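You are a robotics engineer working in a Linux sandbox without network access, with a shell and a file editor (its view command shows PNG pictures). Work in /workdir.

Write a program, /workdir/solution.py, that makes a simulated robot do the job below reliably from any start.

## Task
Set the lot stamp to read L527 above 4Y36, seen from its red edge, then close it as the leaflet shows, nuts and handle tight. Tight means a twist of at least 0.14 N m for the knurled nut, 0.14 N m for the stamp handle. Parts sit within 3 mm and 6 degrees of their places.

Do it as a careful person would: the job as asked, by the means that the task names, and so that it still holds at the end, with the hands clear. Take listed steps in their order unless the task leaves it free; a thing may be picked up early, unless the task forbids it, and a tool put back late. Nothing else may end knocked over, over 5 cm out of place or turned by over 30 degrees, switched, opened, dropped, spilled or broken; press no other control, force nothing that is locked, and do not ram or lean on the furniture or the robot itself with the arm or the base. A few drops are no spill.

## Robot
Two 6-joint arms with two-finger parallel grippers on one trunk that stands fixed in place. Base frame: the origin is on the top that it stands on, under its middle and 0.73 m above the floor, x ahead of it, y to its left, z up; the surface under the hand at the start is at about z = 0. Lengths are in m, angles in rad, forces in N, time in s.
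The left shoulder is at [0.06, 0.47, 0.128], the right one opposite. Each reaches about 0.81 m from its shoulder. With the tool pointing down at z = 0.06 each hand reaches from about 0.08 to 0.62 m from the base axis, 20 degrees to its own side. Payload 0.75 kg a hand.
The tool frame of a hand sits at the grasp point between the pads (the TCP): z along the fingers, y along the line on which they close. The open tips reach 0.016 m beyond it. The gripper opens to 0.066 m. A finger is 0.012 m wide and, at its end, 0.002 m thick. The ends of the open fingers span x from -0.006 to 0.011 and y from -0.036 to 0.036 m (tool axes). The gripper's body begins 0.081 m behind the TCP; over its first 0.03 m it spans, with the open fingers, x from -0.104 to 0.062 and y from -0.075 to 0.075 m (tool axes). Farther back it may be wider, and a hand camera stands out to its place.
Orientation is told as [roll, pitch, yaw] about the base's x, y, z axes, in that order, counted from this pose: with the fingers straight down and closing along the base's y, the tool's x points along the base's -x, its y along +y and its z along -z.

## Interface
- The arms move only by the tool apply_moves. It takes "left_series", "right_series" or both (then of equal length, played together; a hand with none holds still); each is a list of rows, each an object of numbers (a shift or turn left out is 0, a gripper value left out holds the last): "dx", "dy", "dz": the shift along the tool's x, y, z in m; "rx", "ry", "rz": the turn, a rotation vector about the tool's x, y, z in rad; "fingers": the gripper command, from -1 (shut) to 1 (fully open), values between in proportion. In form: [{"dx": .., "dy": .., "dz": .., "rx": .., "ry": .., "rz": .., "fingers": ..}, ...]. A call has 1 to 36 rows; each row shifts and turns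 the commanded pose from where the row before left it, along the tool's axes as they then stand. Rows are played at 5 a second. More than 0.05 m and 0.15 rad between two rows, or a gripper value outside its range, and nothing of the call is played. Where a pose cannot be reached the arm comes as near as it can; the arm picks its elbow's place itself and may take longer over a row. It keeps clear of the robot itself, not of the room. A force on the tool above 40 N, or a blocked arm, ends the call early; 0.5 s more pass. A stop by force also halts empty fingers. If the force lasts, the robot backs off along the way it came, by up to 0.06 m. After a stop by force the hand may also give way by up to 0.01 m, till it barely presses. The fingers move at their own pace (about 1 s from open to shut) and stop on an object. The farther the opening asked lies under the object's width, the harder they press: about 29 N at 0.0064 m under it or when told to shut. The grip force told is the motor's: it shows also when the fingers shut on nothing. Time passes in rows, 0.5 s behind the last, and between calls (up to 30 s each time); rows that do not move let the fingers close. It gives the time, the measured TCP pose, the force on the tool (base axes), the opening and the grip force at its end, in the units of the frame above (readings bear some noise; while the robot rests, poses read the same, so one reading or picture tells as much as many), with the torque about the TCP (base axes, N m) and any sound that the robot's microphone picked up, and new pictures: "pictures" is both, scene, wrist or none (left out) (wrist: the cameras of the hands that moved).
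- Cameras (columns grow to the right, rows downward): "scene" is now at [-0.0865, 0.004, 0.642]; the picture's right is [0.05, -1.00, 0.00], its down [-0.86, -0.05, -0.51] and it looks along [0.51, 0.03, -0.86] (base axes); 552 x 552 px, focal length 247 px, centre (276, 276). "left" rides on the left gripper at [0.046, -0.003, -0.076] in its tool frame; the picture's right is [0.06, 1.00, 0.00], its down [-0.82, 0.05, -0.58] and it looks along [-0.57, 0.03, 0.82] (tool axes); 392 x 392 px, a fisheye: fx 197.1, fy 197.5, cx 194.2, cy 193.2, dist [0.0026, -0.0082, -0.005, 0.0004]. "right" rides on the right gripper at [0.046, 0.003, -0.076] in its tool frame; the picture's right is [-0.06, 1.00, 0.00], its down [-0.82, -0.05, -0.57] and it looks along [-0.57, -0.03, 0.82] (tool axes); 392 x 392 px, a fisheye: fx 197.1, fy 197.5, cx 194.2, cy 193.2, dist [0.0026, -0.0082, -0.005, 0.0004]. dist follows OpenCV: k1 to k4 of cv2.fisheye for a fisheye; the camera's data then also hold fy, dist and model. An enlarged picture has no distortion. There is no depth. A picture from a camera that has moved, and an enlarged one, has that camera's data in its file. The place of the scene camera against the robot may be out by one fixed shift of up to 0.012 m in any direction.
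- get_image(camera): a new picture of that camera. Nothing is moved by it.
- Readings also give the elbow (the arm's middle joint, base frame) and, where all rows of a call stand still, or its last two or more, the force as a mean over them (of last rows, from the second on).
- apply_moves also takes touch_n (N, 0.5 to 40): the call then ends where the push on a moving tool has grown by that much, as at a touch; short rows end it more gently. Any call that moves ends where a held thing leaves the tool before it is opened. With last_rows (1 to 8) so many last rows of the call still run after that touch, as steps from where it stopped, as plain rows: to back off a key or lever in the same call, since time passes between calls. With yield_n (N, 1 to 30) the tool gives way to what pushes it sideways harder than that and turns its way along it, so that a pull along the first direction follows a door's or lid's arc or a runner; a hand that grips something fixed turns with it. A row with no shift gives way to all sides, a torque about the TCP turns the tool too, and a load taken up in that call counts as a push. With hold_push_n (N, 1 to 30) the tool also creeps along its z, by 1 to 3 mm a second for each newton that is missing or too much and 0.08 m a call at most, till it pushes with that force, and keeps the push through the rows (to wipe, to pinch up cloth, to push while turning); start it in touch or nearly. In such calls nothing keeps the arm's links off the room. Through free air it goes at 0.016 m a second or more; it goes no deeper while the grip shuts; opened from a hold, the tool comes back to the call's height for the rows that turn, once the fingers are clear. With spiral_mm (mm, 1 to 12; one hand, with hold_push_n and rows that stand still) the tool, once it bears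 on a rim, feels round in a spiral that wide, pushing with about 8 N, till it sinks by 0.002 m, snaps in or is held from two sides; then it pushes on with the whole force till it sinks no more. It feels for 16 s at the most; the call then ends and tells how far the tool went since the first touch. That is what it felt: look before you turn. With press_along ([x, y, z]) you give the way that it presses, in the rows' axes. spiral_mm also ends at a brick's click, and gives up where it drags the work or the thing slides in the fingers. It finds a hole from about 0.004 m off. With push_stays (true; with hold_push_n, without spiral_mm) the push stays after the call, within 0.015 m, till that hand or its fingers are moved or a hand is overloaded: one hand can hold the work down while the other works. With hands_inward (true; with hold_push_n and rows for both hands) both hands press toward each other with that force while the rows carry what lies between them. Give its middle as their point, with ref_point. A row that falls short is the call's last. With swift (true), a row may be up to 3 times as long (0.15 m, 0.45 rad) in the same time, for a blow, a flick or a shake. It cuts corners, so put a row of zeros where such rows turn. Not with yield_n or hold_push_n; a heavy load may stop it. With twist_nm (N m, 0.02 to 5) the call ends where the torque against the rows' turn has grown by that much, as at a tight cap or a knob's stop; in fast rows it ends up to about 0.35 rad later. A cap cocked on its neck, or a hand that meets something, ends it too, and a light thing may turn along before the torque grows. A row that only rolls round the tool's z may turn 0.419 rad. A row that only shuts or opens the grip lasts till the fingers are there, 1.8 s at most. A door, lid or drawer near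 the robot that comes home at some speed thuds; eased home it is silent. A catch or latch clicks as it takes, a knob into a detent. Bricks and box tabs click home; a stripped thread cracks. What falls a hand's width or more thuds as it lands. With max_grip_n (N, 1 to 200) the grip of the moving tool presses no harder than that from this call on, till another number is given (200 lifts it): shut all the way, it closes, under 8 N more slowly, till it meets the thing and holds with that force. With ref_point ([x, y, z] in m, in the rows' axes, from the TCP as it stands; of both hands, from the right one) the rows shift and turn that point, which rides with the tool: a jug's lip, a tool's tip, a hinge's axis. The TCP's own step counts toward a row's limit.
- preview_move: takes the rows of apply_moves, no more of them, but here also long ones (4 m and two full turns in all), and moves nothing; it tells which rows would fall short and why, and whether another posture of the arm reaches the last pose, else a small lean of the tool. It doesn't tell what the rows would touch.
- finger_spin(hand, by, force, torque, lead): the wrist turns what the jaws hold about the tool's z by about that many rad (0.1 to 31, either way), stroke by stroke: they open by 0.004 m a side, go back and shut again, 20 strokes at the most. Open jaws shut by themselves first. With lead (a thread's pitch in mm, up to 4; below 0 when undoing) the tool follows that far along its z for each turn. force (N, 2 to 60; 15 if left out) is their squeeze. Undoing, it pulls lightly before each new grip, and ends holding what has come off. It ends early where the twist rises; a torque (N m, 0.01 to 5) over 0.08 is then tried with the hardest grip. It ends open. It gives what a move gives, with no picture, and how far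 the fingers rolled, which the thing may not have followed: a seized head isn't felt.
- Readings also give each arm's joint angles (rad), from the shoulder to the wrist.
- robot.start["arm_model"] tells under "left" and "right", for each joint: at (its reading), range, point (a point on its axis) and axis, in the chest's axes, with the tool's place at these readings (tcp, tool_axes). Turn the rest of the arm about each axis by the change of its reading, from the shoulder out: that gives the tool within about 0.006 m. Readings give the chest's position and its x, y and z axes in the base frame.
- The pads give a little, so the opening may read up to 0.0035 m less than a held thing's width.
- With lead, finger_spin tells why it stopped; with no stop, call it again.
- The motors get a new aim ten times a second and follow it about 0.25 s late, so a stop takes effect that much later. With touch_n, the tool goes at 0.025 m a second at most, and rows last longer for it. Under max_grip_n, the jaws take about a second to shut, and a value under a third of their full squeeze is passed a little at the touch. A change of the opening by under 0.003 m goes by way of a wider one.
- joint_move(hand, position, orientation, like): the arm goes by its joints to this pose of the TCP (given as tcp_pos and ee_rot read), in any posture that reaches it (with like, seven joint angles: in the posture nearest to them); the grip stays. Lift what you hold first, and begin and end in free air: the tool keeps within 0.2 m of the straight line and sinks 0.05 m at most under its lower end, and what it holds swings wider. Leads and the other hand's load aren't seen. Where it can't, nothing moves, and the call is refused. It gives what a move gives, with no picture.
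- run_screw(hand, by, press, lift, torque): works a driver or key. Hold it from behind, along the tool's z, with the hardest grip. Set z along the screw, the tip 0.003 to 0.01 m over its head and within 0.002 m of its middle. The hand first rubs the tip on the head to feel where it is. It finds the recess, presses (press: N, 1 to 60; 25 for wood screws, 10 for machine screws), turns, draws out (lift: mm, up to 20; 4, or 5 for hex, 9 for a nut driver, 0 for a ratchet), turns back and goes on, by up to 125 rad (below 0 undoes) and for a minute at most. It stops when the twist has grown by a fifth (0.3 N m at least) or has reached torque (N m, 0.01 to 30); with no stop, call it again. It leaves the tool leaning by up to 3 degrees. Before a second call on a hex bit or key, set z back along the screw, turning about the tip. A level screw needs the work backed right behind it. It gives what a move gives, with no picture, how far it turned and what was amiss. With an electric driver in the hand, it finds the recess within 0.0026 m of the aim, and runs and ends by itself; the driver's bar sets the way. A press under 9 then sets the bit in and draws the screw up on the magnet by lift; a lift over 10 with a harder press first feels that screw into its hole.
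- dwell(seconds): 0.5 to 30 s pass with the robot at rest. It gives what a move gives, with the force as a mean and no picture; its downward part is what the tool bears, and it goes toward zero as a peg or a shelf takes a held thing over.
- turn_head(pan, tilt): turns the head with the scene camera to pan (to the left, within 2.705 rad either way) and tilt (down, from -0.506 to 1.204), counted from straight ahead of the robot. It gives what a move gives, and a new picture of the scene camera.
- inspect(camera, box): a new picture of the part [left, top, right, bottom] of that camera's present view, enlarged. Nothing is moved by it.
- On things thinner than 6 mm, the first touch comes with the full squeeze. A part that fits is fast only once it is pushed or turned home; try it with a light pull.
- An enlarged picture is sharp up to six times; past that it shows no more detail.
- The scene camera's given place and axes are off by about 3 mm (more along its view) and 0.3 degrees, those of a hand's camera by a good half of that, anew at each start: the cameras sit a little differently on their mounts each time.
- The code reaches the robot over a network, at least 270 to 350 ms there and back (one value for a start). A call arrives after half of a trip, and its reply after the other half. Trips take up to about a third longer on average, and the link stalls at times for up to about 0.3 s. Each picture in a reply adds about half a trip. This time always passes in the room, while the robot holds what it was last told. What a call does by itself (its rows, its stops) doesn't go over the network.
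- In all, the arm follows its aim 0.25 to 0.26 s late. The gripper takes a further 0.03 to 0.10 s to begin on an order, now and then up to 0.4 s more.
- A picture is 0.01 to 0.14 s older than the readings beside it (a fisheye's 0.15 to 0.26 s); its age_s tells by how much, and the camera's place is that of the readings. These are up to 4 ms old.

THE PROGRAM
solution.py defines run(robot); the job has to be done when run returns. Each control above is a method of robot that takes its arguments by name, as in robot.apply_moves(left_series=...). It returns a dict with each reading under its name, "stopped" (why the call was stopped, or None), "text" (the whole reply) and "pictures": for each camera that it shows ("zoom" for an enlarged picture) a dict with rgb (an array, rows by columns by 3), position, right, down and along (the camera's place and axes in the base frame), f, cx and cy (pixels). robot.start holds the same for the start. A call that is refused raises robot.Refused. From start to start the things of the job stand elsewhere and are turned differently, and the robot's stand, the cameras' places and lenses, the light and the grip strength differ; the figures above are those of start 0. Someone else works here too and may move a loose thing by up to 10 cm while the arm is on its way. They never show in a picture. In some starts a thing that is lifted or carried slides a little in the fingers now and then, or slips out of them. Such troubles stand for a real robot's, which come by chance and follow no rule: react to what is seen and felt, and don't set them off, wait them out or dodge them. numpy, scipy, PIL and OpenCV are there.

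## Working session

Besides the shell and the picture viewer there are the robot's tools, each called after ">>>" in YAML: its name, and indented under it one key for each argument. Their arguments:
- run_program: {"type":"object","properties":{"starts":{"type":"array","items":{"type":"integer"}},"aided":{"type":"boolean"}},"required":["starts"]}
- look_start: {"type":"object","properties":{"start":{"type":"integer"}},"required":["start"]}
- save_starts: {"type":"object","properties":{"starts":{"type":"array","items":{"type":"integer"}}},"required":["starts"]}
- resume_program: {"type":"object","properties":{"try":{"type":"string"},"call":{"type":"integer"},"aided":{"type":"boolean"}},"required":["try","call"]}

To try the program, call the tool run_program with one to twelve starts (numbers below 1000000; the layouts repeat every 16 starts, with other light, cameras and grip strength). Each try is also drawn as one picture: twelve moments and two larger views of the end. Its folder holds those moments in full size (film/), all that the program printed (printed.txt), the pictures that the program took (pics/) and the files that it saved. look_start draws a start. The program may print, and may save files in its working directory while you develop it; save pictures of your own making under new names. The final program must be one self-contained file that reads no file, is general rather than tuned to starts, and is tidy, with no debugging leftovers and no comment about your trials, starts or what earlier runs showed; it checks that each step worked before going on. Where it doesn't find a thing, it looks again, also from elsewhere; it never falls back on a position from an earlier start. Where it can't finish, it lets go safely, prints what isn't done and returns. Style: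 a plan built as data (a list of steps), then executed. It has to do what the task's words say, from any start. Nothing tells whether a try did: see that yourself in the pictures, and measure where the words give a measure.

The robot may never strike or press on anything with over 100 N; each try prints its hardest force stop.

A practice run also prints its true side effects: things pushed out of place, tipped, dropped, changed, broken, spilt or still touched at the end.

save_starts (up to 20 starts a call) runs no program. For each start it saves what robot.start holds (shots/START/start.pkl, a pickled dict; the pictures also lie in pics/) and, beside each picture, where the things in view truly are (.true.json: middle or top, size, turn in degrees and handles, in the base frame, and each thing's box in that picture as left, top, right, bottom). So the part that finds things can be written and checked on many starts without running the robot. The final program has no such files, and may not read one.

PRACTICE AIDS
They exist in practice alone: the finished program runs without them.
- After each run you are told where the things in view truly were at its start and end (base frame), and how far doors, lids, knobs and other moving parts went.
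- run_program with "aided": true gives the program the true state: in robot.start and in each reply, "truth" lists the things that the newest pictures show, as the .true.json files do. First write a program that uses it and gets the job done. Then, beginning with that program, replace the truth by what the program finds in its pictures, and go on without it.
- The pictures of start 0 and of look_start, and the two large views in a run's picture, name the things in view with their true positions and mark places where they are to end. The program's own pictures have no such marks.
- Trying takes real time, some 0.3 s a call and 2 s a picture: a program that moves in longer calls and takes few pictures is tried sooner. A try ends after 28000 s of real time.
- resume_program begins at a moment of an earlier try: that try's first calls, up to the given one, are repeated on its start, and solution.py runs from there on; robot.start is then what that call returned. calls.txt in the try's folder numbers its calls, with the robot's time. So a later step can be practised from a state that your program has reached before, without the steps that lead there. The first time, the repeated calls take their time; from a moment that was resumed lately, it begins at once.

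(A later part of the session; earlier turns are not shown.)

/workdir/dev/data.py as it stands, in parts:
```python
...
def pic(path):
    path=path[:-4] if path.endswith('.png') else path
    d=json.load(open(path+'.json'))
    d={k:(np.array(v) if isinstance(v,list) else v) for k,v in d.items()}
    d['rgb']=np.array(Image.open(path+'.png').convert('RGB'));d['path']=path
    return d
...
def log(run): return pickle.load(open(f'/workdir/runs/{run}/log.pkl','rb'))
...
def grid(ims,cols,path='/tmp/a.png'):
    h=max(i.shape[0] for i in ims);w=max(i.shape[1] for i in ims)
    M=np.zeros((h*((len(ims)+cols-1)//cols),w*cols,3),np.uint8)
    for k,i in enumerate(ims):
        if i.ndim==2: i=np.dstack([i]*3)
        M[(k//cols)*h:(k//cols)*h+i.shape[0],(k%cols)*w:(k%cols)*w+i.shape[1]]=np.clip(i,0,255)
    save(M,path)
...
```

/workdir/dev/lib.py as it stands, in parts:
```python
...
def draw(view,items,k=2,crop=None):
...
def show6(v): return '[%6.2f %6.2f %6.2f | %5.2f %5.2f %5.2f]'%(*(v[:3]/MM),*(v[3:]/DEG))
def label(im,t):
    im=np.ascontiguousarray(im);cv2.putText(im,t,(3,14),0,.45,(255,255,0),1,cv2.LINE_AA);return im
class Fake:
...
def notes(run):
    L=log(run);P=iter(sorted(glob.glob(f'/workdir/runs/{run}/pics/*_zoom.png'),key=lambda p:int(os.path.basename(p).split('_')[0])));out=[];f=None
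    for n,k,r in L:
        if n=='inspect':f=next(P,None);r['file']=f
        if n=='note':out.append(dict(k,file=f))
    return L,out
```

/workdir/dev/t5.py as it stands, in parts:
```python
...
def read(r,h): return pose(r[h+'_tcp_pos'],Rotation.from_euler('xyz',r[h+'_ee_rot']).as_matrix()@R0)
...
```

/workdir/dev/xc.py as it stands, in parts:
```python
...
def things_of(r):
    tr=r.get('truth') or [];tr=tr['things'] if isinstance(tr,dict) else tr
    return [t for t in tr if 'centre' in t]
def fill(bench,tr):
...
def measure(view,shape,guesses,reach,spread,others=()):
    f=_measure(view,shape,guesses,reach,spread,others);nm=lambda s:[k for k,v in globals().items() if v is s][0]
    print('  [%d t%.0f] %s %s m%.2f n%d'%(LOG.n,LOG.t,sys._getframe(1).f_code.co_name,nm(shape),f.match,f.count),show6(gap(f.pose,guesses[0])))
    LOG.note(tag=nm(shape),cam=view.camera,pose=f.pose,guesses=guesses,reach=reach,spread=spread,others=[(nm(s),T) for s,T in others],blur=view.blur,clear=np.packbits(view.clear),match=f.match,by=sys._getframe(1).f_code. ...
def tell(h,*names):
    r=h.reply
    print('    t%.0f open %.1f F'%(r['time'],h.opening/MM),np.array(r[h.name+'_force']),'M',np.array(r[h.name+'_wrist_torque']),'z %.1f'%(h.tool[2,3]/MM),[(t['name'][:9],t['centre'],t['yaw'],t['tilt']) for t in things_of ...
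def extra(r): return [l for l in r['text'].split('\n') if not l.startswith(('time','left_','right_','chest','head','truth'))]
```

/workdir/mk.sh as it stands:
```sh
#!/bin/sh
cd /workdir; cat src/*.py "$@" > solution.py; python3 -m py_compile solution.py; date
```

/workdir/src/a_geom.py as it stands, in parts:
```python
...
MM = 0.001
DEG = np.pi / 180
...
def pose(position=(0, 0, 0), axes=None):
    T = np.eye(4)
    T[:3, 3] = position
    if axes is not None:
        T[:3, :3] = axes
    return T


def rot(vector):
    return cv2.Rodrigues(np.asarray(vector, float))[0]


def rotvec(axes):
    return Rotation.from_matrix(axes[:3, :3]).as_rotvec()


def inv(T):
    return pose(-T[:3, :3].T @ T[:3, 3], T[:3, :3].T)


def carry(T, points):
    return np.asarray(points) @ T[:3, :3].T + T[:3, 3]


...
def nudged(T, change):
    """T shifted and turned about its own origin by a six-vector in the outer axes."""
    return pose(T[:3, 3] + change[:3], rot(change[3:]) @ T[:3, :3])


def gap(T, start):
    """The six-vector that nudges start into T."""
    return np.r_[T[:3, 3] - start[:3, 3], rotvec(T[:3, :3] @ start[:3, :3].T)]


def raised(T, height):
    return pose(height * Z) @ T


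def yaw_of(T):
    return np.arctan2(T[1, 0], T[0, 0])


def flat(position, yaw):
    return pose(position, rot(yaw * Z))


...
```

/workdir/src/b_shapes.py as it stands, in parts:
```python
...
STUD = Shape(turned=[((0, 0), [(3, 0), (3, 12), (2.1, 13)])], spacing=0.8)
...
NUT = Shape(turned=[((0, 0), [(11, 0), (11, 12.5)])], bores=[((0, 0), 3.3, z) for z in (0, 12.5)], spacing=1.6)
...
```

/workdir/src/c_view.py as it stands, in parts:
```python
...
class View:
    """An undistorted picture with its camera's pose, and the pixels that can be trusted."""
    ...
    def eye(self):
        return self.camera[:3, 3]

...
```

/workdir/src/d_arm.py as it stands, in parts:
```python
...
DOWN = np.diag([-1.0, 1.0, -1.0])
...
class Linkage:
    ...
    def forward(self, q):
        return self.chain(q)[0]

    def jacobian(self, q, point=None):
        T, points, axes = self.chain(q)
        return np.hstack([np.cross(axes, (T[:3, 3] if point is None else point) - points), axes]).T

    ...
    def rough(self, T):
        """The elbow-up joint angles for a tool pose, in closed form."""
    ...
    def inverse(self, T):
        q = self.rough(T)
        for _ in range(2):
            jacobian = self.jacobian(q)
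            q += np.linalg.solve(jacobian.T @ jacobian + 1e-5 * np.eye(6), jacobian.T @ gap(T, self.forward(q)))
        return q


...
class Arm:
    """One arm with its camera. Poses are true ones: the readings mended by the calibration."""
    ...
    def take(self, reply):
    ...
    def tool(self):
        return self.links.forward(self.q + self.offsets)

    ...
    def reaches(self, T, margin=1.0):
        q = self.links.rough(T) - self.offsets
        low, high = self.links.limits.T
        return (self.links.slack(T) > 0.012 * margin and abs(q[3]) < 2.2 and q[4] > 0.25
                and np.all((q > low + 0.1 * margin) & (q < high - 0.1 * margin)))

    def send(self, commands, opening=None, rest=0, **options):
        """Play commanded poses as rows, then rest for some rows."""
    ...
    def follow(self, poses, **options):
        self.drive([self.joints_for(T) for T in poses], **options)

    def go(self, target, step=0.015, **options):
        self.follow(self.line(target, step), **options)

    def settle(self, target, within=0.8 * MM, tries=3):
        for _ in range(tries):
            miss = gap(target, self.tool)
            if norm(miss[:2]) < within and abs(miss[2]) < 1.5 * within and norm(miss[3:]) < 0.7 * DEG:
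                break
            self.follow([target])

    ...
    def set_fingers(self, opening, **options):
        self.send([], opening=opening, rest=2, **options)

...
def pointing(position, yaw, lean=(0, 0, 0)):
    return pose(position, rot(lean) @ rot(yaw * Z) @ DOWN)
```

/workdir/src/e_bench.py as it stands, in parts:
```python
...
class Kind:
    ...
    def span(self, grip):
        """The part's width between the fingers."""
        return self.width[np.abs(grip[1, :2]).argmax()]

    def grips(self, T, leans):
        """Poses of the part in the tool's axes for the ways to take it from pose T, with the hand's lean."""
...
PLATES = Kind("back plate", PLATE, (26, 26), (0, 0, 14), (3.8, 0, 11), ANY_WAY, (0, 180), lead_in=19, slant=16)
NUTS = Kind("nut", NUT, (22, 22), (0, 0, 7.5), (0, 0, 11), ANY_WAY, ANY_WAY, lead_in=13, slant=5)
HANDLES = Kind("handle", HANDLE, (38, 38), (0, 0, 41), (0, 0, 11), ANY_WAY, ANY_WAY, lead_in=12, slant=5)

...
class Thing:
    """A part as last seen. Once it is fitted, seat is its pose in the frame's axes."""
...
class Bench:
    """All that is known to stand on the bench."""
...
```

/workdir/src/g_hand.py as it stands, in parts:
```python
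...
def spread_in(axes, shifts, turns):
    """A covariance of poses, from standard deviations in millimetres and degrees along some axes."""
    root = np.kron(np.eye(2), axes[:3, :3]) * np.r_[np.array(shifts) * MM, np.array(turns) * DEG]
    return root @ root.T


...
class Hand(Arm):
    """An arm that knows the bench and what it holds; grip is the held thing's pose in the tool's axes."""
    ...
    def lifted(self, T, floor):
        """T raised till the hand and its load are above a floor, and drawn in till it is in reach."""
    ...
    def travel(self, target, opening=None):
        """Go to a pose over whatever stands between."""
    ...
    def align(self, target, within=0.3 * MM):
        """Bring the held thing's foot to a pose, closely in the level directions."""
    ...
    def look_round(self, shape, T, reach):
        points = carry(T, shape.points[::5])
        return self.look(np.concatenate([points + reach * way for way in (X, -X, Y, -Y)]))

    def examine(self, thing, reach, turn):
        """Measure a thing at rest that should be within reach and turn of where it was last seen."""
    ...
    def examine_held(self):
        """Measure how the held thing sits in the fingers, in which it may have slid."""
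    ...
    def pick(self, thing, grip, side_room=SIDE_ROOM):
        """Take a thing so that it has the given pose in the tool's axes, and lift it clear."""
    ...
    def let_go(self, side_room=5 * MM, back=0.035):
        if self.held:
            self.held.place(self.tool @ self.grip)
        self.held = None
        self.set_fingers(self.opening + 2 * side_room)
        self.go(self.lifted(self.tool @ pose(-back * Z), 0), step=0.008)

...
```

View /tmp/a.png

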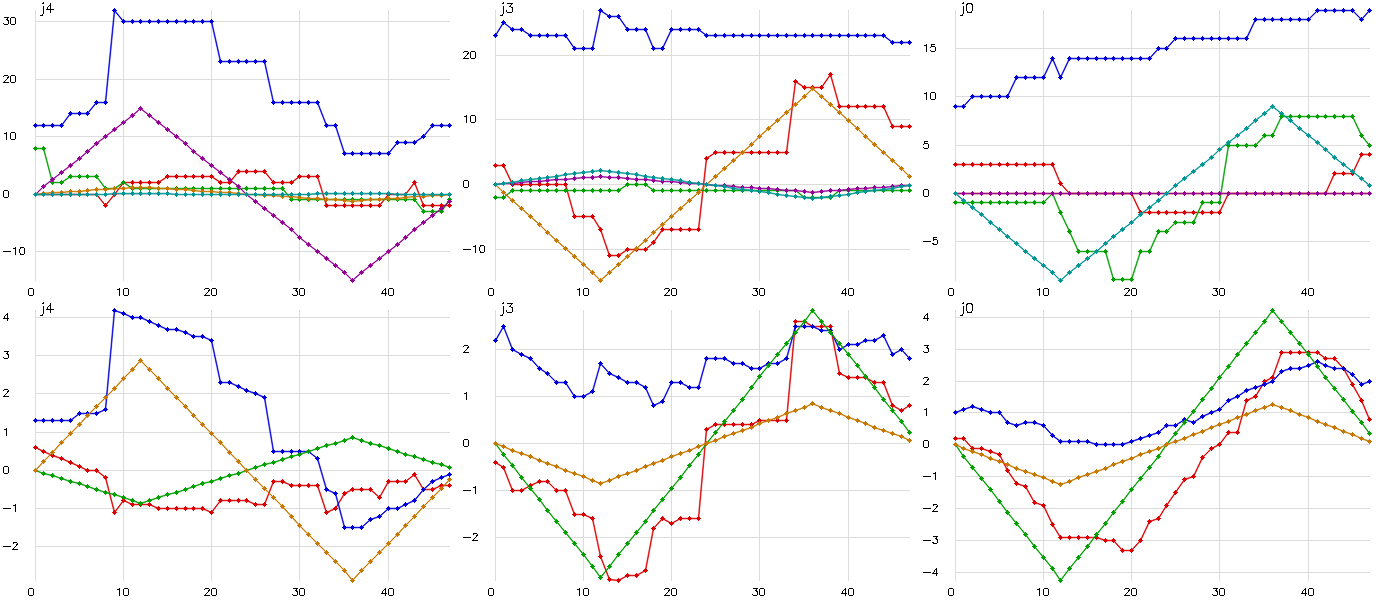

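```bash
cd /workdir/dev; cat > t20.py <<'E'
from lib import *
L,N=notes('012_start8');a=Arm(Fake(L),'left');T=pointing([.2,0,.12],-1.2);q0=a.links.inverse(T)
C=[a.links.forward(q0+k['c']*1e-3) for k in N];Q=np.array([k['q'] for k in N]);F=np.array([k['F'] for k in N])
def orth(M):u,_,v=np.linalg.svd(M);return u@v
RM=Rotation.from_matrix;rd=lambda x,s:np.round(np.array(x)/s)*s
H={'none':lambda R:R}
for nm,D in(('',np.eye(3)),('D',DOWN),('Z',rot(Z*np.pi/2)),('Y',rot(Y*np.pi/2))):
  for s in(.01,.005,DEG,.5*DEG):
    H['rv%s%.4f'%(nm,s)]=lambda R,D=D,s=s:rot(rd(rotvec(R@D),s))@D.T
    H['qu%s%.4f'%(nm,s)]=lambda R,D=D,s=s:Rotation.from_quat(rd(RM(R@D).as_quat(),s)).as_matrix()@D.T
    if nm=='D':
        H['eu%.4f'%s]=lambda R,D=D,s=s:Rotation.from_euler('xyz',rd(RM(R@D).as_euler('xyz'),s)).as_matrix()@D.T
        H['ma%.4f'%s]=lambda R,s=s:orth(rd(R,s))
def play(x,b):
    y=[x[0]]
    for v in x[1:]:y.append(np.clip(y[-1],v-b,v+b))
    return np.array(y)
out=[]
for n,h in H.items():
  for ps in(1e-7,.001,.002):
    A=np.array([a.links.rough(pose(rd(c[:3,3],ps),h(c[:3,:3])))-q0 for c in C])*1e3
    e=[min(np.std((play(A[:,j],b)-Q[:,j])[14:]) for b in(0,1,2,3,4,5,7,10,14)) for j in range(6)]
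    out.append((sum(e[3:]),n,ps,np.array(e),np.corrcoef(np.diff(A[:,2]-Q[:,2]),np.diff(F[:,1]))[0,1]))
out.sort(key=lambda o:o[0])
for o in out[:6]+[o for o in out if o[1]=='none']+sorted(out,key=lambda o:o[4])[:4]:print(o[1:])
E
python3 t20.py
```

```text
('rvZ0.0050', 0.002, array([0.84, 5.05, 2.19, 2.07, 2.56, 1.52]), np.float64(0.001886481815543979))
('rv0.0100', 0.001, array([0.89, 3.83, 2.37, 1.82, 2.89, 1.6 ]), np.float64(-0.014533176618780121))
('rv0.0100', 1e-07, array([0.84, 3.93, 2.28, 1.82, 2.91, 1.6 ]), np.float64(-0.007227155445909142))
('rv0.0050', 0.002, array([0.9 , 4.93, 2.68, 2.01, 2.84, 1.58]), np.float64(0.020584755289245887))
('rvY0.0050', 1e-07, array([0.93, 5.5 , 2.19, 1.95, 2.88, 1.6 ]), np.float64(0.08181415446666232))
('rvZ0.0050', 0.001, array([0.83, 5.38, 2.22, 2.07, 2.81, 1.57]), np.float64(0.004174093840794938))
('none', 0.001, array([0.84, 4.89, 2.27, 2.22, 2.91, 1.6 ]), np.float64(-0.008485236992209154))
('none', 1e-07, array([0.8 , 5.13, 2.29, 2.22, 2.92, 1.6 ]), np.float64(0.007621369478305278))
('none', 0.002, array([0.85, 4.5 , 2.66, 2.22, 3.16, 1.6 ]), np.float64(-0.009350033770510283))
('rvY0.0100', 1e-07, array([0.94, 5.28, 2.48, 2.75, 3.65, 1.59]), np.float64(-0.10954701860733121))
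('rvY0.0100', 0.001, array([0.84, 5.04, 3.03, 2.75, 3.79, 1.6 ]), np.float64(-0.10153737090710763))
('rvY0.0100', 0.002, array([0.94, 4.85, 3.65, 2.74, 3.83, 1.6 ]), np.float64(-0.0982216636671228))
('qu0.0087', 1e-07, array([1.09, 5.32, 2.96, 3.92, 5.32, 1.54]), np.float64(-0.08320521281103291))
```

```bash
cd /workdir/dev; cat > fits.py <<'E'
from lib import *
import sys
def view_of(k):
    v=View(pic(k['file']),k['cam'],k['blur']);v.clear=np.unpackbits(k['clear'])[:v.clear.size].reshape(v.clear.shape);return v
def others_of(k): return [(globals()[n],T) for n,T in k['others']]
def show(k,size=300):
    v=view_of(k);im=draw(v,[(globals()[k['tag']],k['pose'],others_of(k))],size/len(v.rgb))
    m=cv2.resize(v.clear,im.shape[:2]);im[cv2.morphologyEx(m,cv2.MORPH_GRADIENT,np.ones((2,2)))>0]=(255,0,0)
    return label(im,'%d %s %.2f'%(k['n'],k['by'],k['match']))
if __name__=='__main__':
    ims=[]
    for a in sys.argv[1:]:
        if 'start' in a:L,N=notes(a)
        else: ims+=[k for k in N if k['n']==int(a) and 'cam' in k][-1:]
    s=380 if len(ims)<=8 else 300
    grid([show(k,s) for k in ims],min(len(ims),4 if s==380 else 5))
E
python3 fits.py 011_start8 41 49 50 357 358 375 377 399 417 419; cat > tr.py <<'E'
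from lib import *
import sys
L=log(sys.argv[1]);last={}
for n,k,r in L:
    tr=r.get('truth') or [];tr=tr['things'] if isinstance(tr,dict) else tr
    f=[(t['centre'],t['yaw'],t['tilt']) for t in tr if sys.argv[2] in t['name']]
    if f and not all(x in last for x in f): last=f;print(r['n'],n,f)
E
python3 tr.py 011_start8 handle;python3 tr.py 011_start8 leaflet; grep -n "==" ../runs/011_start8/out.txt -A1 | grep -o "== .*\|\[[0-9]* t" | tr '\n' ' '
```

```text
== type L [39 t == type 5 [71 t == type 2 [112 t == type 7 [158 t == type 4 [182 t == type Y [233 t == type 3 [255 t == type 6 [299 t == back plate [348 t == nut [368 t == nut [391 t == handle [417 t Traceback (most recent call last):
  File "/workdir/dev/tr.py", line 7, in <module>
    if f and not all(x in last for x in f): last=f;print(r['n'],n,f)
                 ~~~^^^^^^^^^^^^^^^^^^^^^^
  File "/workdir/dev/tr.py", line 7, in <genexpr>
    if f and not all(x in last for x in f): last=f;print(r['n'],n,f)
                     ^^^^^^^^^
TypeError: unhashable type: 'list'
Traceback (most recent call last):
  File "/workdir/dev/tr.py", line 7, in <module>
    if f and not all(x in last for x in f): last=f;print(r['n'],n,f)
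                 ~~~^^^^^^^^^^^^^^^^^^^^^^
  File "/workdir/dev/tr.py", line 7, in <genexpr>
    if f and not all(x in last for x in f): last=f;print(r['n'],n,f)
                     ^^^^^^^^^
TypeError: unhashable type: 'list'
```

View /tmp/a.png

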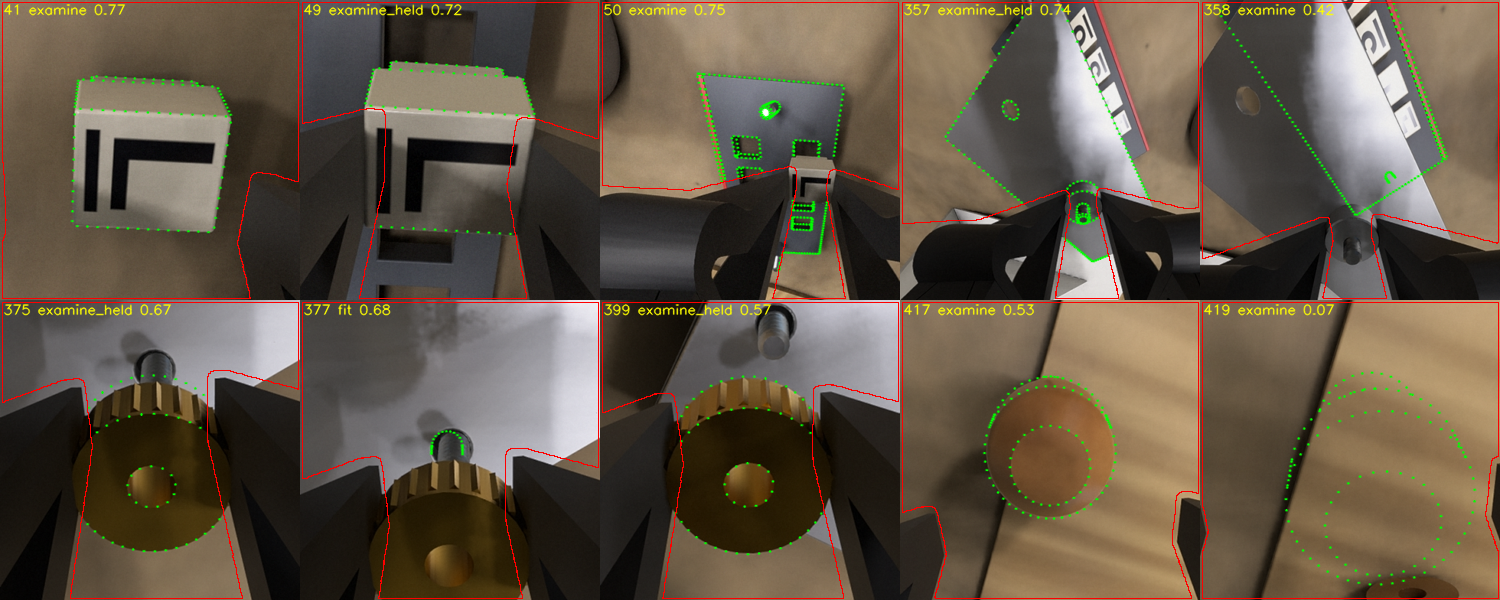

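```bash
cd /workdir/dev; sed -i 's/last={}/last=[]/' tr.py; python3 tr.py 011_start8 handle;python3 tr.py 011_start8 leaflet | head -4
cat > mkstate.py <<'E'
from lib import *
import sys
def plain(x):
    if isinstance(x,dict):return {k:plain(v) for k,v in x.items()}
    if isinstance(x,(list,tuple)):return [plain(v) for v in x]
    return x.tolist() if hasattr(x,'tolist') else x
L,N=notes(sys.argv[1]);s=L[0][2];n=int(sys.argv[2])
st=[k for k in N if 'state' in k and k['n']<=n];rd=[r for _,_,r in L if 'left_tcp_pos' in r and r['n']<=n][-1]
open('/workdir/dev/state.py','w').write('START=%r\nSTATE=%r\n'%(plain(dict({k:v for k,v in rd.items() if k not in('truth','text')},arm_model=s['arm_model'],pictures=s['pictures'],first={k:v for k,v in s.items() if k.startswith(('left','right'))})),plain(st[-1]['state']) if st else None))
if st:print('state of call',st[-1]['n'])
E
python3 mkstate.py 011_start8 366
cat >> xc.py <<'E'
def resumed(robot):
    s=dict(START,**START['first'])
    for p in s['pictures'].values():p['rgb']=np.zeros((392,392,3))
    s['pictures']['scene']['rgb']=np.zeros((552,552,3));robot.start=s
def reset(h):
    h.take(START);T=h.reading;h.take(h.robot.joint_move(hand=h.name,position=T[:3,3].tolist(),orientation=Rotation.from_matrix(T[:3,:3]@DOWN).as_euler('xyz').tolist()));h.command=T
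E
sed -i "s/if 'centre' in t\]/if 'foot_top_z' in t]/; s/'chest','head','truth'))/'chest','head','truth','left joints','right joints'))/" xc.py
cd ..; python3 - <<'E'
s=open('src/e_bench.py').read()
s=s.replace("(0, 0, 7.5), (0, 0, 11)","(0, 0, 7.5), (3.8, 0, 11)").replace("(0, 0, 41), (0, 0, 11)","(0, 0, 41), (3.8, 0, 11)")
open('src/e_bench.py','w').write(s)
E
cat > dev/e5.py <<'E'
def choose(h,thing,goals):
    best=None
    for grip,lean in thing.kind.grips(thing.pose,[0]):
        T=thing.pose@inv(grip);o=thing.kind.span(grip)+.014
        if not h.reaches(T):continue
        for G in goals:
            E=G@inv(grip)
            if not h.reaches(E):continue
            c=abs(h.links.rough(T)[5])*.5+abs(h.links.rough(E)[5])
            if best is None or c<best[0]:best=(c,grip,G)
    return best[1:]
def turn(h,G,by,step,press,**o):
    N=h.tool@h.grip;c=N[:3,3];base=flat([*G[:2,3],c[2]-press],yaw_of(N))
    n=int(abs(by)/step)+1
    h.follow([base@flat([0,0,0],-by*(i+1)/n)@inv(h.grip) for i in range(n)],free=False,rest=2,**o)
def fit(h,thing,seat,plate,zs):
    B=h.bench;k=thing.kind;print('==',thing)
    grip,G=choose(h,thing,[plate.pose@seat@flat([0,0,0],a) for a in k.turns]);seat=inv(plate.pose)@G
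    h.pick(thing,grip);tell(h);print('   grip',show6(gap(h.grip,grip)))
    T=raised(G,k.lead_in+.02)@inv(h.grip)@pose([-.012-.012*(k is HANDLES),0,0])
    h.travel(h.lifted(T,0));h.examine_held();print('   grip',show6(gap(h.grip,grip)))
    h.examine(plate,.008,0);G=plate.pose@seat;G=flat(G[:3,3],yaw_of(G))
    if k is NUTS:
        v=h.look_round(STUD,G,.008);G=measure(v,STUD,[G],.0015,spread_in(np.eye(3),(.6,.6,.1),(.1,.1,.1)),[(NUT,h.tool@h.grip)]).pose
    print('G',G[:3,3]/MM)
    h.go(raised(G,k.lead_in+.005)@inv(h.grip),step=.008)
    for i in range(6):
        n=LOG.n;h.align(raised(G,k.lead_in+.002));print('   aligned',LOG.n-n,show6(gap(h.tool@h.grip,G)))
        h.go(raised(h.tool,-.006),step=.003,free=False);e=gap(h.tool@h.grip,G);print('   down',show6(e));tell(h)
        if e[2]<k.lead_in-.0025:break
    h.go(raised(G,.004)@inv(h.grip),step=.003,free=False);print('   seat',LOG.n,show6(gap(h.tool@h.grip,G)));tell(h)
    sg=np.sign(h.links.jacobian(h.q)[5,5])
    for stroke in range(11):
        room=2.4+sg*h.q[5];stop=False
        for part in range(4):
            try:turn(h,G,room/4,.1,.002,twist_nm=.1)
            except Setback as e:print(e);stop=True
            r=h.reply;print('   s%d'%stroke,LOG.n,'q5 %.2f'%h.q[5],gap(h.tool@h.grip,G)[:3]/MM,'open %.1f'%(h.opening/MM),r['right_force'],r['right_wrist_torque'][2])
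            if stop:break
        if stop:
            for i in range(8):
                turn(h,h.tool@h.grip,.02+.01*i,.02,.005);r=h.reply;print('   t',LOG.n,'q5 %.3f'%h.q[5],gap(h.tool@h.grip,G)[:3]/MM,r['right_force'],r['right_wrist_torque'][2],extra(r))
                if abs(r['right_wrist_torque'][2])>.25:break
        h.set_fingers(k.width[0]+.012);N=h.tool@h.grip;thing.pose=flat(N[:3,3],yaw_of(N));h.held=None
        if stop:break
        h.grip=grip;turn(h,G,-4.8,.14,-.002);N=h.tool@h.grip;thing.pose=flat(thing.pose[:3,3],yaw_of(N))
        h.examine(thing,.003,0);G=flat([*thing.pose[:2,3],G[2,3]],0)
        h.settle(thing.pose@inv(grip),within=.0005);h.set_fingers(0);h.held=thing;h.grip=inv(h.tool)@thing.pose;h.grip[1,3]-=carry(h.grip,k.hold)[1];tell(h,k.name,'frame')
    h.let_go();h.send([],rest=1,pictures='wrist');tell(h,k.name,'frame','plate')
@logged
def run(robot):
    resumed(robot);B=Bench();L=Hand(robot,'left',B);R=Hand(robot,'right',B);reset(R)
    R.offsets=np.array([-0.17,0.19,0.43,-0.79,0.9,-3.02])*DEG;R.mount=nudged(R.read_mount,np.r_[np.array([1.77,-1.32,-2.02])*MM,np.array([-0.09,-0.19,-0.01])*DEG])
    plate=Thing(PLATES,flat([.1705,-.0295,.028],117*DEG));n1=Thing(NUTS,pose([.2763,-.3188,.0065]));n2=Thing(NUTS,pose([.350,-.192,.0065]));hd=Thing(HANDLES,pose([.292,-.435,.007]))
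    B.things=[plate,n1,n2,hd];R.examine(plate,.008,.05)
    fit(R,n1,pose([-.062,0,.006]),plate,0)
    fit(R,hd,pose([0,0,.02]),plate,0)
E
./mk.sh dev/logw.py dev/xc.py dev/state.py dev/e5.py
```

```text
0 start [([0.298, -0.432, 0.037], -8.0, 0)]
418 apply_moves [([0.368, -0.387, 0.026], -46.0, 80)]
0 start [([0.533, 0.01, 0.133], -90.0, 0)]
356 apply_moves [([0.3, 0.314, 0.05], -106.0, 109)]
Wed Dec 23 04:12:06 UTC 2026
```

>>> resume_program:
  try: "011_start8"
  call: 366
  aided: true

```text
start 8: the program ran to its end; ended at 1131 s after 202 calls; force stops 0; side effects: lotstamp handle is still touched; picture: runs/013_start8/film.png
truly, at the start (base frame, m): stamp frame middle [0.172, -0.028, 0.024], turned -63.0 degrees; two type middle [0.333, -0.022, 0.014], turned 99.0 degrees; three type middle [0.42, 0.333, 0.022], turned -5.0 degrees; four type middle [0.103, 0.265, 0.014], turned 112.0 degrees; five type middle [0.246, 0.533, 0.014], turned -47.0 degrees; six type middle [0.299, 0.153, 0.014], turned -106.0 degrees; seven type middle [0.331, 0.233, 0.022], turned -23.0 degrees; letter l type middle [0.398, 0.089, 0.014], turned -63.0 degrees; letter y type middle [0.224, 0.417, 0.022], turned 171.0 degrees; stamp back plate middle [0.438, -0.286, 0.023], turned -24.0 degrees; knurled nut middle [0.281, -0.316, 0.015], turned 177.0 degrees; knurled nut middle [0.354, -0.189, 0.015], turned -139.0 degrees; stamp handle middle [0.298, -0.432, 0.037], turned -8.0 degrees; lot stamp parts board middle [0.283, -0.305, 0.004], turned -90.0 degrees; nine type middle [0.283, 0.235, 0.022], turned -90.0 degrees; lot stamp leaflet middle [0.533, 0.01, 0.133], turned -90.0 degrees
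truly, at the end (base frame, m): stamp frame middle [0.174, -0.026, 0.024], turned -62.0 degrees; two type middle [0.2, -0.026, 0.015], turned -62.0 degrees; four type middle [0.14, -0.006, 0.015], turned -62.0 degrees; five type middle [0.189, -0.005, 0.015], turned -61.0 degrees; six type middle [0.172, -0.066, 0.015], turned -61.0 degrees; seven type middle [0.211, -0.045, 0.015], turned -62.0 degrees; letter l type middle [0.178, 0.015, 0.015], turned -62.0 degrees; letter y type middle [0.15, -0.026, 0.015], turned -62.0 degrees; stamp back plate middle [0.177, -0.027, 0.05], turned 118.0 degrees; knurled nut middle [0.204, -0.08, 0.04], turned -81.0 degrees; knurled nut middle [0.354, -0.189, 0.015], turned -139.0 degrees; stamp handle middle [0.175, -0.005, 0.111], turned 85.0 degrees; nine type middle [0.246, 0.259, 0.023], turned -92.0 degrees; letter m type middle [0.164, 0.385, 0.022], turned -92.0 degrees; eight type middle [0.246, 0.321, 0.022], turned -92.0 degrees; lot stamp parts board middle [0.283, -0.305, 0.004], turned -90.0 degrees
CRASH ^^^^^^^
  File "solution.py", line 1079, in fit
    h.examine(plate,.008,0);G=plate.pose@seat;G=flat(G[:3,3],yaw_of(G))
    ~~~~~~~~~^^^^^^^^^^^^^^
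  File "solution.py", line 897, in examine
    raise Setback(f"the {thing} is not where it was")
<run_path>.Setback: the back plate is not where it was
```

```bash
cd /workdir; d=$(ls -d runs/013*); echo $d; cut -c1-230 $d/out.txt | head -120
```

```text
runs/013_start8
  [2 t664] examine PLATE m0.68 n220 [0.82 0.42 1.55 | -1.99 -0.48 0.69]
== nut
  [4 t669] examine NUT m0.65 n91 [-0.28 -0.03 -0.74 | -0.04 0.05 -0.00]
  [6 t672] examine NUT m0.65 n90 [0.27 -0.06 -0.02 | 0.06 -0.05 -0.00]
    t681 open 20.3 F [ 0.7 -0.5 -6.3] M [ 0.19 -0.22 -0.03] z 45.5 [] []
   grip [1.86 0.00 1.60 | -0.02 0.17 -0.29]
  [14 t686] examine_held NUT m0.67 n57 [0.88 1.47 -1.05 | 2.24 -1.92 0.07]
   grip [0.13 0.08 2.62 | 0.40 -2.75 -0.28]
  [15 t686] examine PLATE m0.89 n155 [-0.98 -0.67 0.51 | -1.17 1.59 -0.20]
  [16 t686] fit STUD m0.55 n82 [-1.06 -1.24 -0.01 | -0.00 0.00 -0.00]
G [198.07 -85.57  38.51]
   aligned 8 [-0.14 0.30 16.32 | 0.08 -0.10 0.15]
   down [-0.31 1.33 12.21 | 0.23 0.02 0.15]
    t699 open 20.3 F [0.8 2.4 2.9] M [-0.28  0.03 -0.01] z 71.6 [] []
   aligned 4 [-0.02 0.25 16.25 | -0.07 0.08 0.03]
   down [-0.10 1.40 12.03 | 0.16 0.21 0.03]
    t705 open 20.3 F [0.5 2.3 2.6] M [-0.25  0.04  0.01] z 71.4 [] []
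   aligned 2 [-0.25 0.10 14.93 | 0.09 0.11 0.03]
   down [0.01 1.51 12.08 | 0.46 0.14 0.04]
    t710 open 20.3 F [0.7 1.6 3. ] M [-0.28  0.07  0.  ] z 71.5 [] []
   aligned 7 [0.07 0.21 16.31 | 0.09 -0.39 0.05]
   down [0.93 -0.63 12.02 | 0.09 -0.38 0.17]
    t719 open 20.3 F [-0.8  0.2  2.5] M [-0.27  0.02  0.01] z 71.5 [] []
   aligned 10 [0.43 0.04 16.91 | 0.16 -0.08 -0.02]
   down [0.03 -0.79 11.53 | 0.19 0.05 -0.01]
    t731 open 20.3 F [-1.   0.4  2. ] M [-0.27  0.06  0.03] z 70.9 [] []
   aligned 4 [0.05 0.01 15.83 | 0.13 0.38 0.25]
   down [0.98 -0.52 11.45 | 0.17 0.44 0.31]
    t737 open 20.3 F [-1.   1.5  4.2] M [-0.24  0.04  0.  ] z 70.8 [] []
   seat 59 [1.13 -0.25 6.59 | -0.13 0.00 -0.00]
    t739 open 19.9 F [1.2 0.5 7.3] M [-0.23  0.18 -0.01] z 66.0 [] []
   s0 60 q5 0.77 [0.54 0.21 4.37] open 19.2 [2.5, 9.1, -2.8] 0.07
   s0 61 q5 1.30 [ 0.74 -0.17  2.15] open 19.2 [2.8, 11.1, -0.9] 0.03
   s0 62 q5 1.83 [ 0.62 -0.66  0.29] open 19.2 [3.4, 7.6, -1.2] 0.05
   s0 63 q5 2.39 [ 0.23 -1.05  0.14] open 19.2 [2.3, 5.2, -0.7] 0.04
  [67 t760] examine NUT m0.61 n91 [-0.74 1.27 1.45 | -0.03 0.18 -0.00]
    t765 open 19.6 F [-1.3 -6.2  2.7] M [ 0.1  -0.12 -0.01] z 58.3 [('stamp fra', [0.172, -0.028, 0.024], -63.0, 0), ('knurled n', [0.201, -0.083, 0.047], 95.0, 0), ('knurled n', [0.354, -0.189, 0.015], -139.0, 0)] []
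   s1 71 q5 -1.17 [ 0.22 -1.02  1.65] open 19.6 [-1.0, -9.9, 8.5] 0.05
   s1 72 q5 0.02 [-0.2  -0.98  1.14] open 19.2 [-4.9, -9.4, 11.0] 0.05
   s1 73 q5 1.21 [0.19 0.12 1.12] open 19.2 [1.8, 5.0, -1.3] 0.08
   s1 74 q5 2.40 [ 0.02 -0.06  0.71] open 19.2 [1.9, 1.5, -5.5] 0.09
  [78 t792] examine NUT m0.58 n91 [0.60 0.61 0.24 | 0.04 0.21 -0.01]
    t795 open 19.6 F [-0.3 -1.   5.7] M [-0.09 -0.01  0.05] z 57.6 [('stamp fra', [0.172, -0.028, 0.024], -63.0, 0), ('knurled n', [0.201, -0.083, 0.047], -174.0, 0), ('knurled n', [0.354, -0.189, 0.015], -139.0, 0)] []
   s2 81 q5 -1.19 [ 0.41 -1.33  0.67] open 19.6 [-2.9, -12.1, 5.1] 0.03
   s2 82 q5 -0.00 [-0.68 -1.31  0.37] open 19.2 [-5.9, -13.3, 5.1] 0.11
   s2 83 q5 1.18 [-0.75 -0.41  0.56] open 19.2 [-0.3, 3.8, -0.8] 0.07
   s2 84 q5 2.38 [-0.35  0.56  0.15] open 19.2 [1.9, 7.1, 2.0] 0.05
  [88 t821] examine NUT m0.58 n86 [0.14 -0.65 0.33 | -0.08 0.20 -0.00]
    t827 open 19.6 F [ 0.6  0.2 -1.6] M [ 0.07 -0.11  0.  ] z 57.9 [('stamp fra', [0.172, -0.028, 0.024], -63.0, 0), ('knurled n', [0.202, -0.082, 0.046], -83.0, 0), ('knurled n', [0.354, -0.189, 0.015], -139.0, 0)] []
   s3 93 q5 -1.20 [-0.38 -0.55  0.27] open 19.6 [0.0, -5.2, 4.8] 0.07
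   s3 94 q5 -0.01 [-0.13 -0.7  -0.23] open 19.6 [-5.5, -11.3, 3.3] 0.0
   s3 95 q5 1.19 [-0.18 -0.48 -0.24] open 19.2 [1.7, 4.8, 0.2] 0.04
   s3 96 q5 2.38 [-0.33 -0.21 -0.22] open 19.2 [1.7, 3.7, 0.9] 0.03
  [100 t854] examine NUT m0.66 n71 [0.10 0.82 -0.24 | 0.04 0.11 0.00]
    t859 open 19.6 F [ 0.7  0.5 -2.2] M [ 0.16  0.05 -0.01] z 56.4 [('stamp fra', [0.172, -0.028, 0.024], -63.0, 0), ('knurled n', [0.202, -0.082, 0.045], 9.0, 0), ('knurled n', [0.354, -0.189, 0.015], -139.0, 0)] []
   s4 105 q5 -1.20 [-0.16 -1.16 -0.67] open 19.2 [-4.3, -8.6, 3.1] 0.07
   s4 106 q5 -0.01 [-0.82 -1.67 -0.97] open 19.6 [-5.7, -11.5, 2.4] 0.06
   s4 107 q5 1.19 [-1.23 -0.84 -0.98] open 19.2 [0.6, 6.8, 0.1] 0.01
   s4 108 q5 2.40 [-0.66 -0.1  -1.16] open 19.2 [2.8, 7.6, 0.6] 0.03
  [112 t888] examine NUT m0.68 n70 [0.06 0.49 0.08 | 0.06 0.13 -0.00]
    t893 open 19.6 F [3.2 7.3 0.7] M [-0.17  0.2  -0.02] z 55.3 [('stamp fra', [0.172, -0.028, 0.024], -63.0, 0), ('knurled n', [0.202, -0.082, 0.044], 98.0, 0), ('knurled n', [0.354, -0.189, 0.015], -139.0, 0)] []
   s5 117 q5 -1.19 [ 0.31 -1.37 -1.33] open 19.6 [-4.8, -13.7, 4.7] 0.09
   s5 118 q5 -0.01 [-0.47 -1.73 -1.86] open 19.6 [-4.6, -12.5, 4.7] 0.06
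   s5 119 q5 1.18 [-0.49 -0.48 -1.8 ] open 19.2 [1.4, 3.7, 0.0] 0.02
   s5 120 q5 2.37 [-0.32  0.17 -2.29] open 19.6 [2.3, 7.5, 0.5] 0.0
  [124 t920] examine NUT m0.67 n69 [-0.03 -0.39 0.31 | 0.05 0.11 -0.00]
    t924 open 19.6 F [-0.9 -0.9  6.6] M [-0.13 -0.06  0.03] z 53.7 [('stamp fra', [0.173, -0.027, 0.024], -63.0, 0), ('knurled n', [0.203, -0.082, 0.044], -171.0, 0), ('knurled n', [0.354, -0.189, 0.015], -139.0, 0)] []
   s6 127 q5 -1.20 [ 0.29 -1.5  -2.55] open 19.6 [-3.3, -11.7, 5.3] 0.04
   s6 128 q5 -0.01 [-0.7  -1.56 -2.66] open 19.6 [-4.4, -12.2, 4.7] 0.05
   s6 129 q5 1.18 [-0.75 -0.62 -2.71] open 19.2 [0.3, 3.1, -2.7] 0.01
   s6 130 q5 2.39 [-0.35  0.25 -3.09] open 19.2 [3.2, 5.4, 4.1] 0.03
  [134 t951] examine NUT m0.70 n69 [0.22 -0.73 0.80 | 0.06 0.11 -0.01]
    t957 open 19.2 F [4.4 7.3 0.7] M [-0.18 -0.03  0.  ] z 55.7 [('stamp fra', [0.173, -0.027, 0.024], -62.0, 0), ('knurled n', [0.203, -0.081, 0.043], -82.0, 0), ('knurled n', [0.354, -0.189, 0.015], -139.0, 0)] []
   s7 139 q5 -1.20 [-0.07 -1.64 -2.46] open 19.2 [-1.2, -4.8, 6.9] 0.02
   s7 140 q5 -0.01 [-1.41 -2.11 -2.86] open 19.2 [-4.6, -7.1, 8.3] 0.02
   s7 141 q5 1.18 [-1.65 -0.94 -3.19] open 19.2 [-1.2, 1.8, -0.4] 0.08
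   s7 142 q5 2.37 [-1.15 -0.09 -3.32] open 19.2 [1.5, 5.3, -0.2] 0.02
  [146 t985] examine NUT m0.75 n67 [-0.20 0.61 0.04 | 0.07 0.11 0.00]
    t991 open 19.6 F [-3.  -6.3  3.5] M [ 0.17 -0.04  0.02] z 52.5 [('stamp fra', [0.173, -0.027, 0.024], -62.0, 0), ('knurled n', [0.203, -0.081, 0.042], 9.0, 0), ('knurled n', [0.354, -0.189, 0.015], -139.0, 0)] []
   s8 151 q5 -1.20 [ 0.27 -1.33 -3.5 ] open 19.6 [-3.3, -10.0, 4.9] 0.04
   s8 152 q5 -0.01 [-1.03 -1.93 -4.  ] open 19.2 [-4.3, -8.7, 10.2] 0.06
   s8 153 q5 1.18 [-1.46 -1.06 -3.83] open 19.2 [-0.3, 3.0, 1.0] 0.03
   s8 154 q5 2.38 [-0.73  0.05 -4.27] open 19.6 [1.2, 5.4, -4.9] 0.02
  [158 t1019] examine NUT m0.77 n67 [0.13 0.23 0.36 | 0.02 0.07 -0.00]
    t1025 open 19.6 F [2.1 3.4 0.4] M [ 0.03  0.1  -0.02] z 51.7 [('stamp fra', [0.173, -0.027, 0.024], -62.0, 0), ('knurled n', [0.204, -0.081, 0.041], 99.0, 0), ('knurled n', [0.354, -0.189, 0.015], -139.0, 0)] []
   s9 163 q5 -1.21 [-0.04 -1.49 -4.4 ] open 19.6 [-3.2, -11.8, 5.3] 0.04
   s9 164 q5 -0.03 [-0.63 -1.83 -4.6 ] open 19.6 [-5.5, -12.2, 4.7] 0.06
   s9 165 q5 1.16 [-0.88 -0.62 -4.91] open 19.6 [1.3, 4.8, -2.2] -0.01
   s9 166 q5 2.35 [-0.41  0.23 -5.42] open 19.6 [2.9, 7.9, 1.1] 0.04
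  [170 t1056] examine NUT m0.73 n65 [0.36 0.34 0.90 | 0.04 0.10 -0.01]
    t1062 open 19.6 F [2.8 7.7 0.1] M [-0.27 -0.03  0.01] z 52.9 [('stamp fra', [0.174, -0.026, 0.024], -62.0, 0), ('knurled n', [0.204, -0.08, 0.041], -171.0, 0), ('knurled n', [0.354, -0.189, 0.015], -139.0, 0)] []
   s10 175 q5 -1.24 [ 0.05 -0.92 -5.04] open 19.6 [-3.9, -11.0, 2.9] 0.1
   s10 176 q5 -0.03 [-0.7  -1.45 -5.51] open 19.6 [-4.9, -11.4, 4.0] 0.01
   s10 177 q5 1.16 [-1.24 -0.73 -5.78] open 19.6 [1.7, 8.4, -0.1] 0.12
   s10 178 q5 2.37 [-0.63  0.1  -5.99] open 19.2 [2.2, 10.5, 0.8] 0.09
  [182 t1092] examine NUT m0.79 n65 [-0.66 0.83 0.31 | 0.02 0.10 -0.00]
    t1098 open 19.6 F [ 2.1 10.2  0. ] M [-0.37  0.07 -0.01] z 51.7 [('stamp fra', [0.174, -0.026, 0.024], -62.0, 0), ('knurled n', [0.204, -0.08, 0.04], -81.0, 0), ('knurled n', [0.354, -0.189, 0.015], -139.0, 0)] []
    t1103 open 29.4 F [ 0.4  0.5 -4.4] M [ 0.28 -0.07  0.03] z 87.1 [('stamp fra', [0.174, -0.026, 0.024], -62.0, 0), ('stamp bac', [0.177, -0.027, 0.05], 118.0, 7), ('knurled n', [0.204, -0.08, 0.04], -81.0, 0), ('knurled n', [0.
== handle
  [192 t1112] examine HANDLE m0.55 n109 [0.63 0.22 -1.73 | -0.02 0.10 -4.89]
  [194 t1115] examine HANDLE m0.52 n114 [-0.25 -0.05 -0.50 | 0.11 0.16 -0.06]
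    t1123 open 36.0 F [ 0.6  1.1 -6.3] M [-0.01 -0.3   0.05] z 75.5 [] []
   grip [0.60 -0.06 0.01 | 0.09 0.37 0.09]
  [201 t1130] examine_held HANDLE m0.53 n99 [-0.19 0.10 0.40 | -0.02 -0.02 0.00]
   grip [0.53 0.14 -0.39 | 0.11 0.39 0.09]
  [202 t1130] examine PLATE m0.36 n215 [2.84 -0.49 1.81 | -0.94 3.03 1.10]
Traceback (most recent call last):
  File "solution.py", line 1023, in run
    try: main(LOG)
         ~~~~^^^^^
  File "solution.py", line 1114, in run
    fit(R,hd,pose([0,0,.02]),plate,0)
    ~~~^^^^^^^^^^^^^^^^^^^^^^^^^^^^^^
  File "solution.py", line 1079, in fit
    h.examine(plate,.008,0);G=plate.pose@seat;G=flat(G[:3,3],yaw_of(G))
    ~~~~~~~~~^^^^^^^^^^^^^^
  File "solution.py", line 897, in examine
    raise Setback(f"the {thing} is not where it was")
<run_path>.Setback: the back plate is not where it was
```

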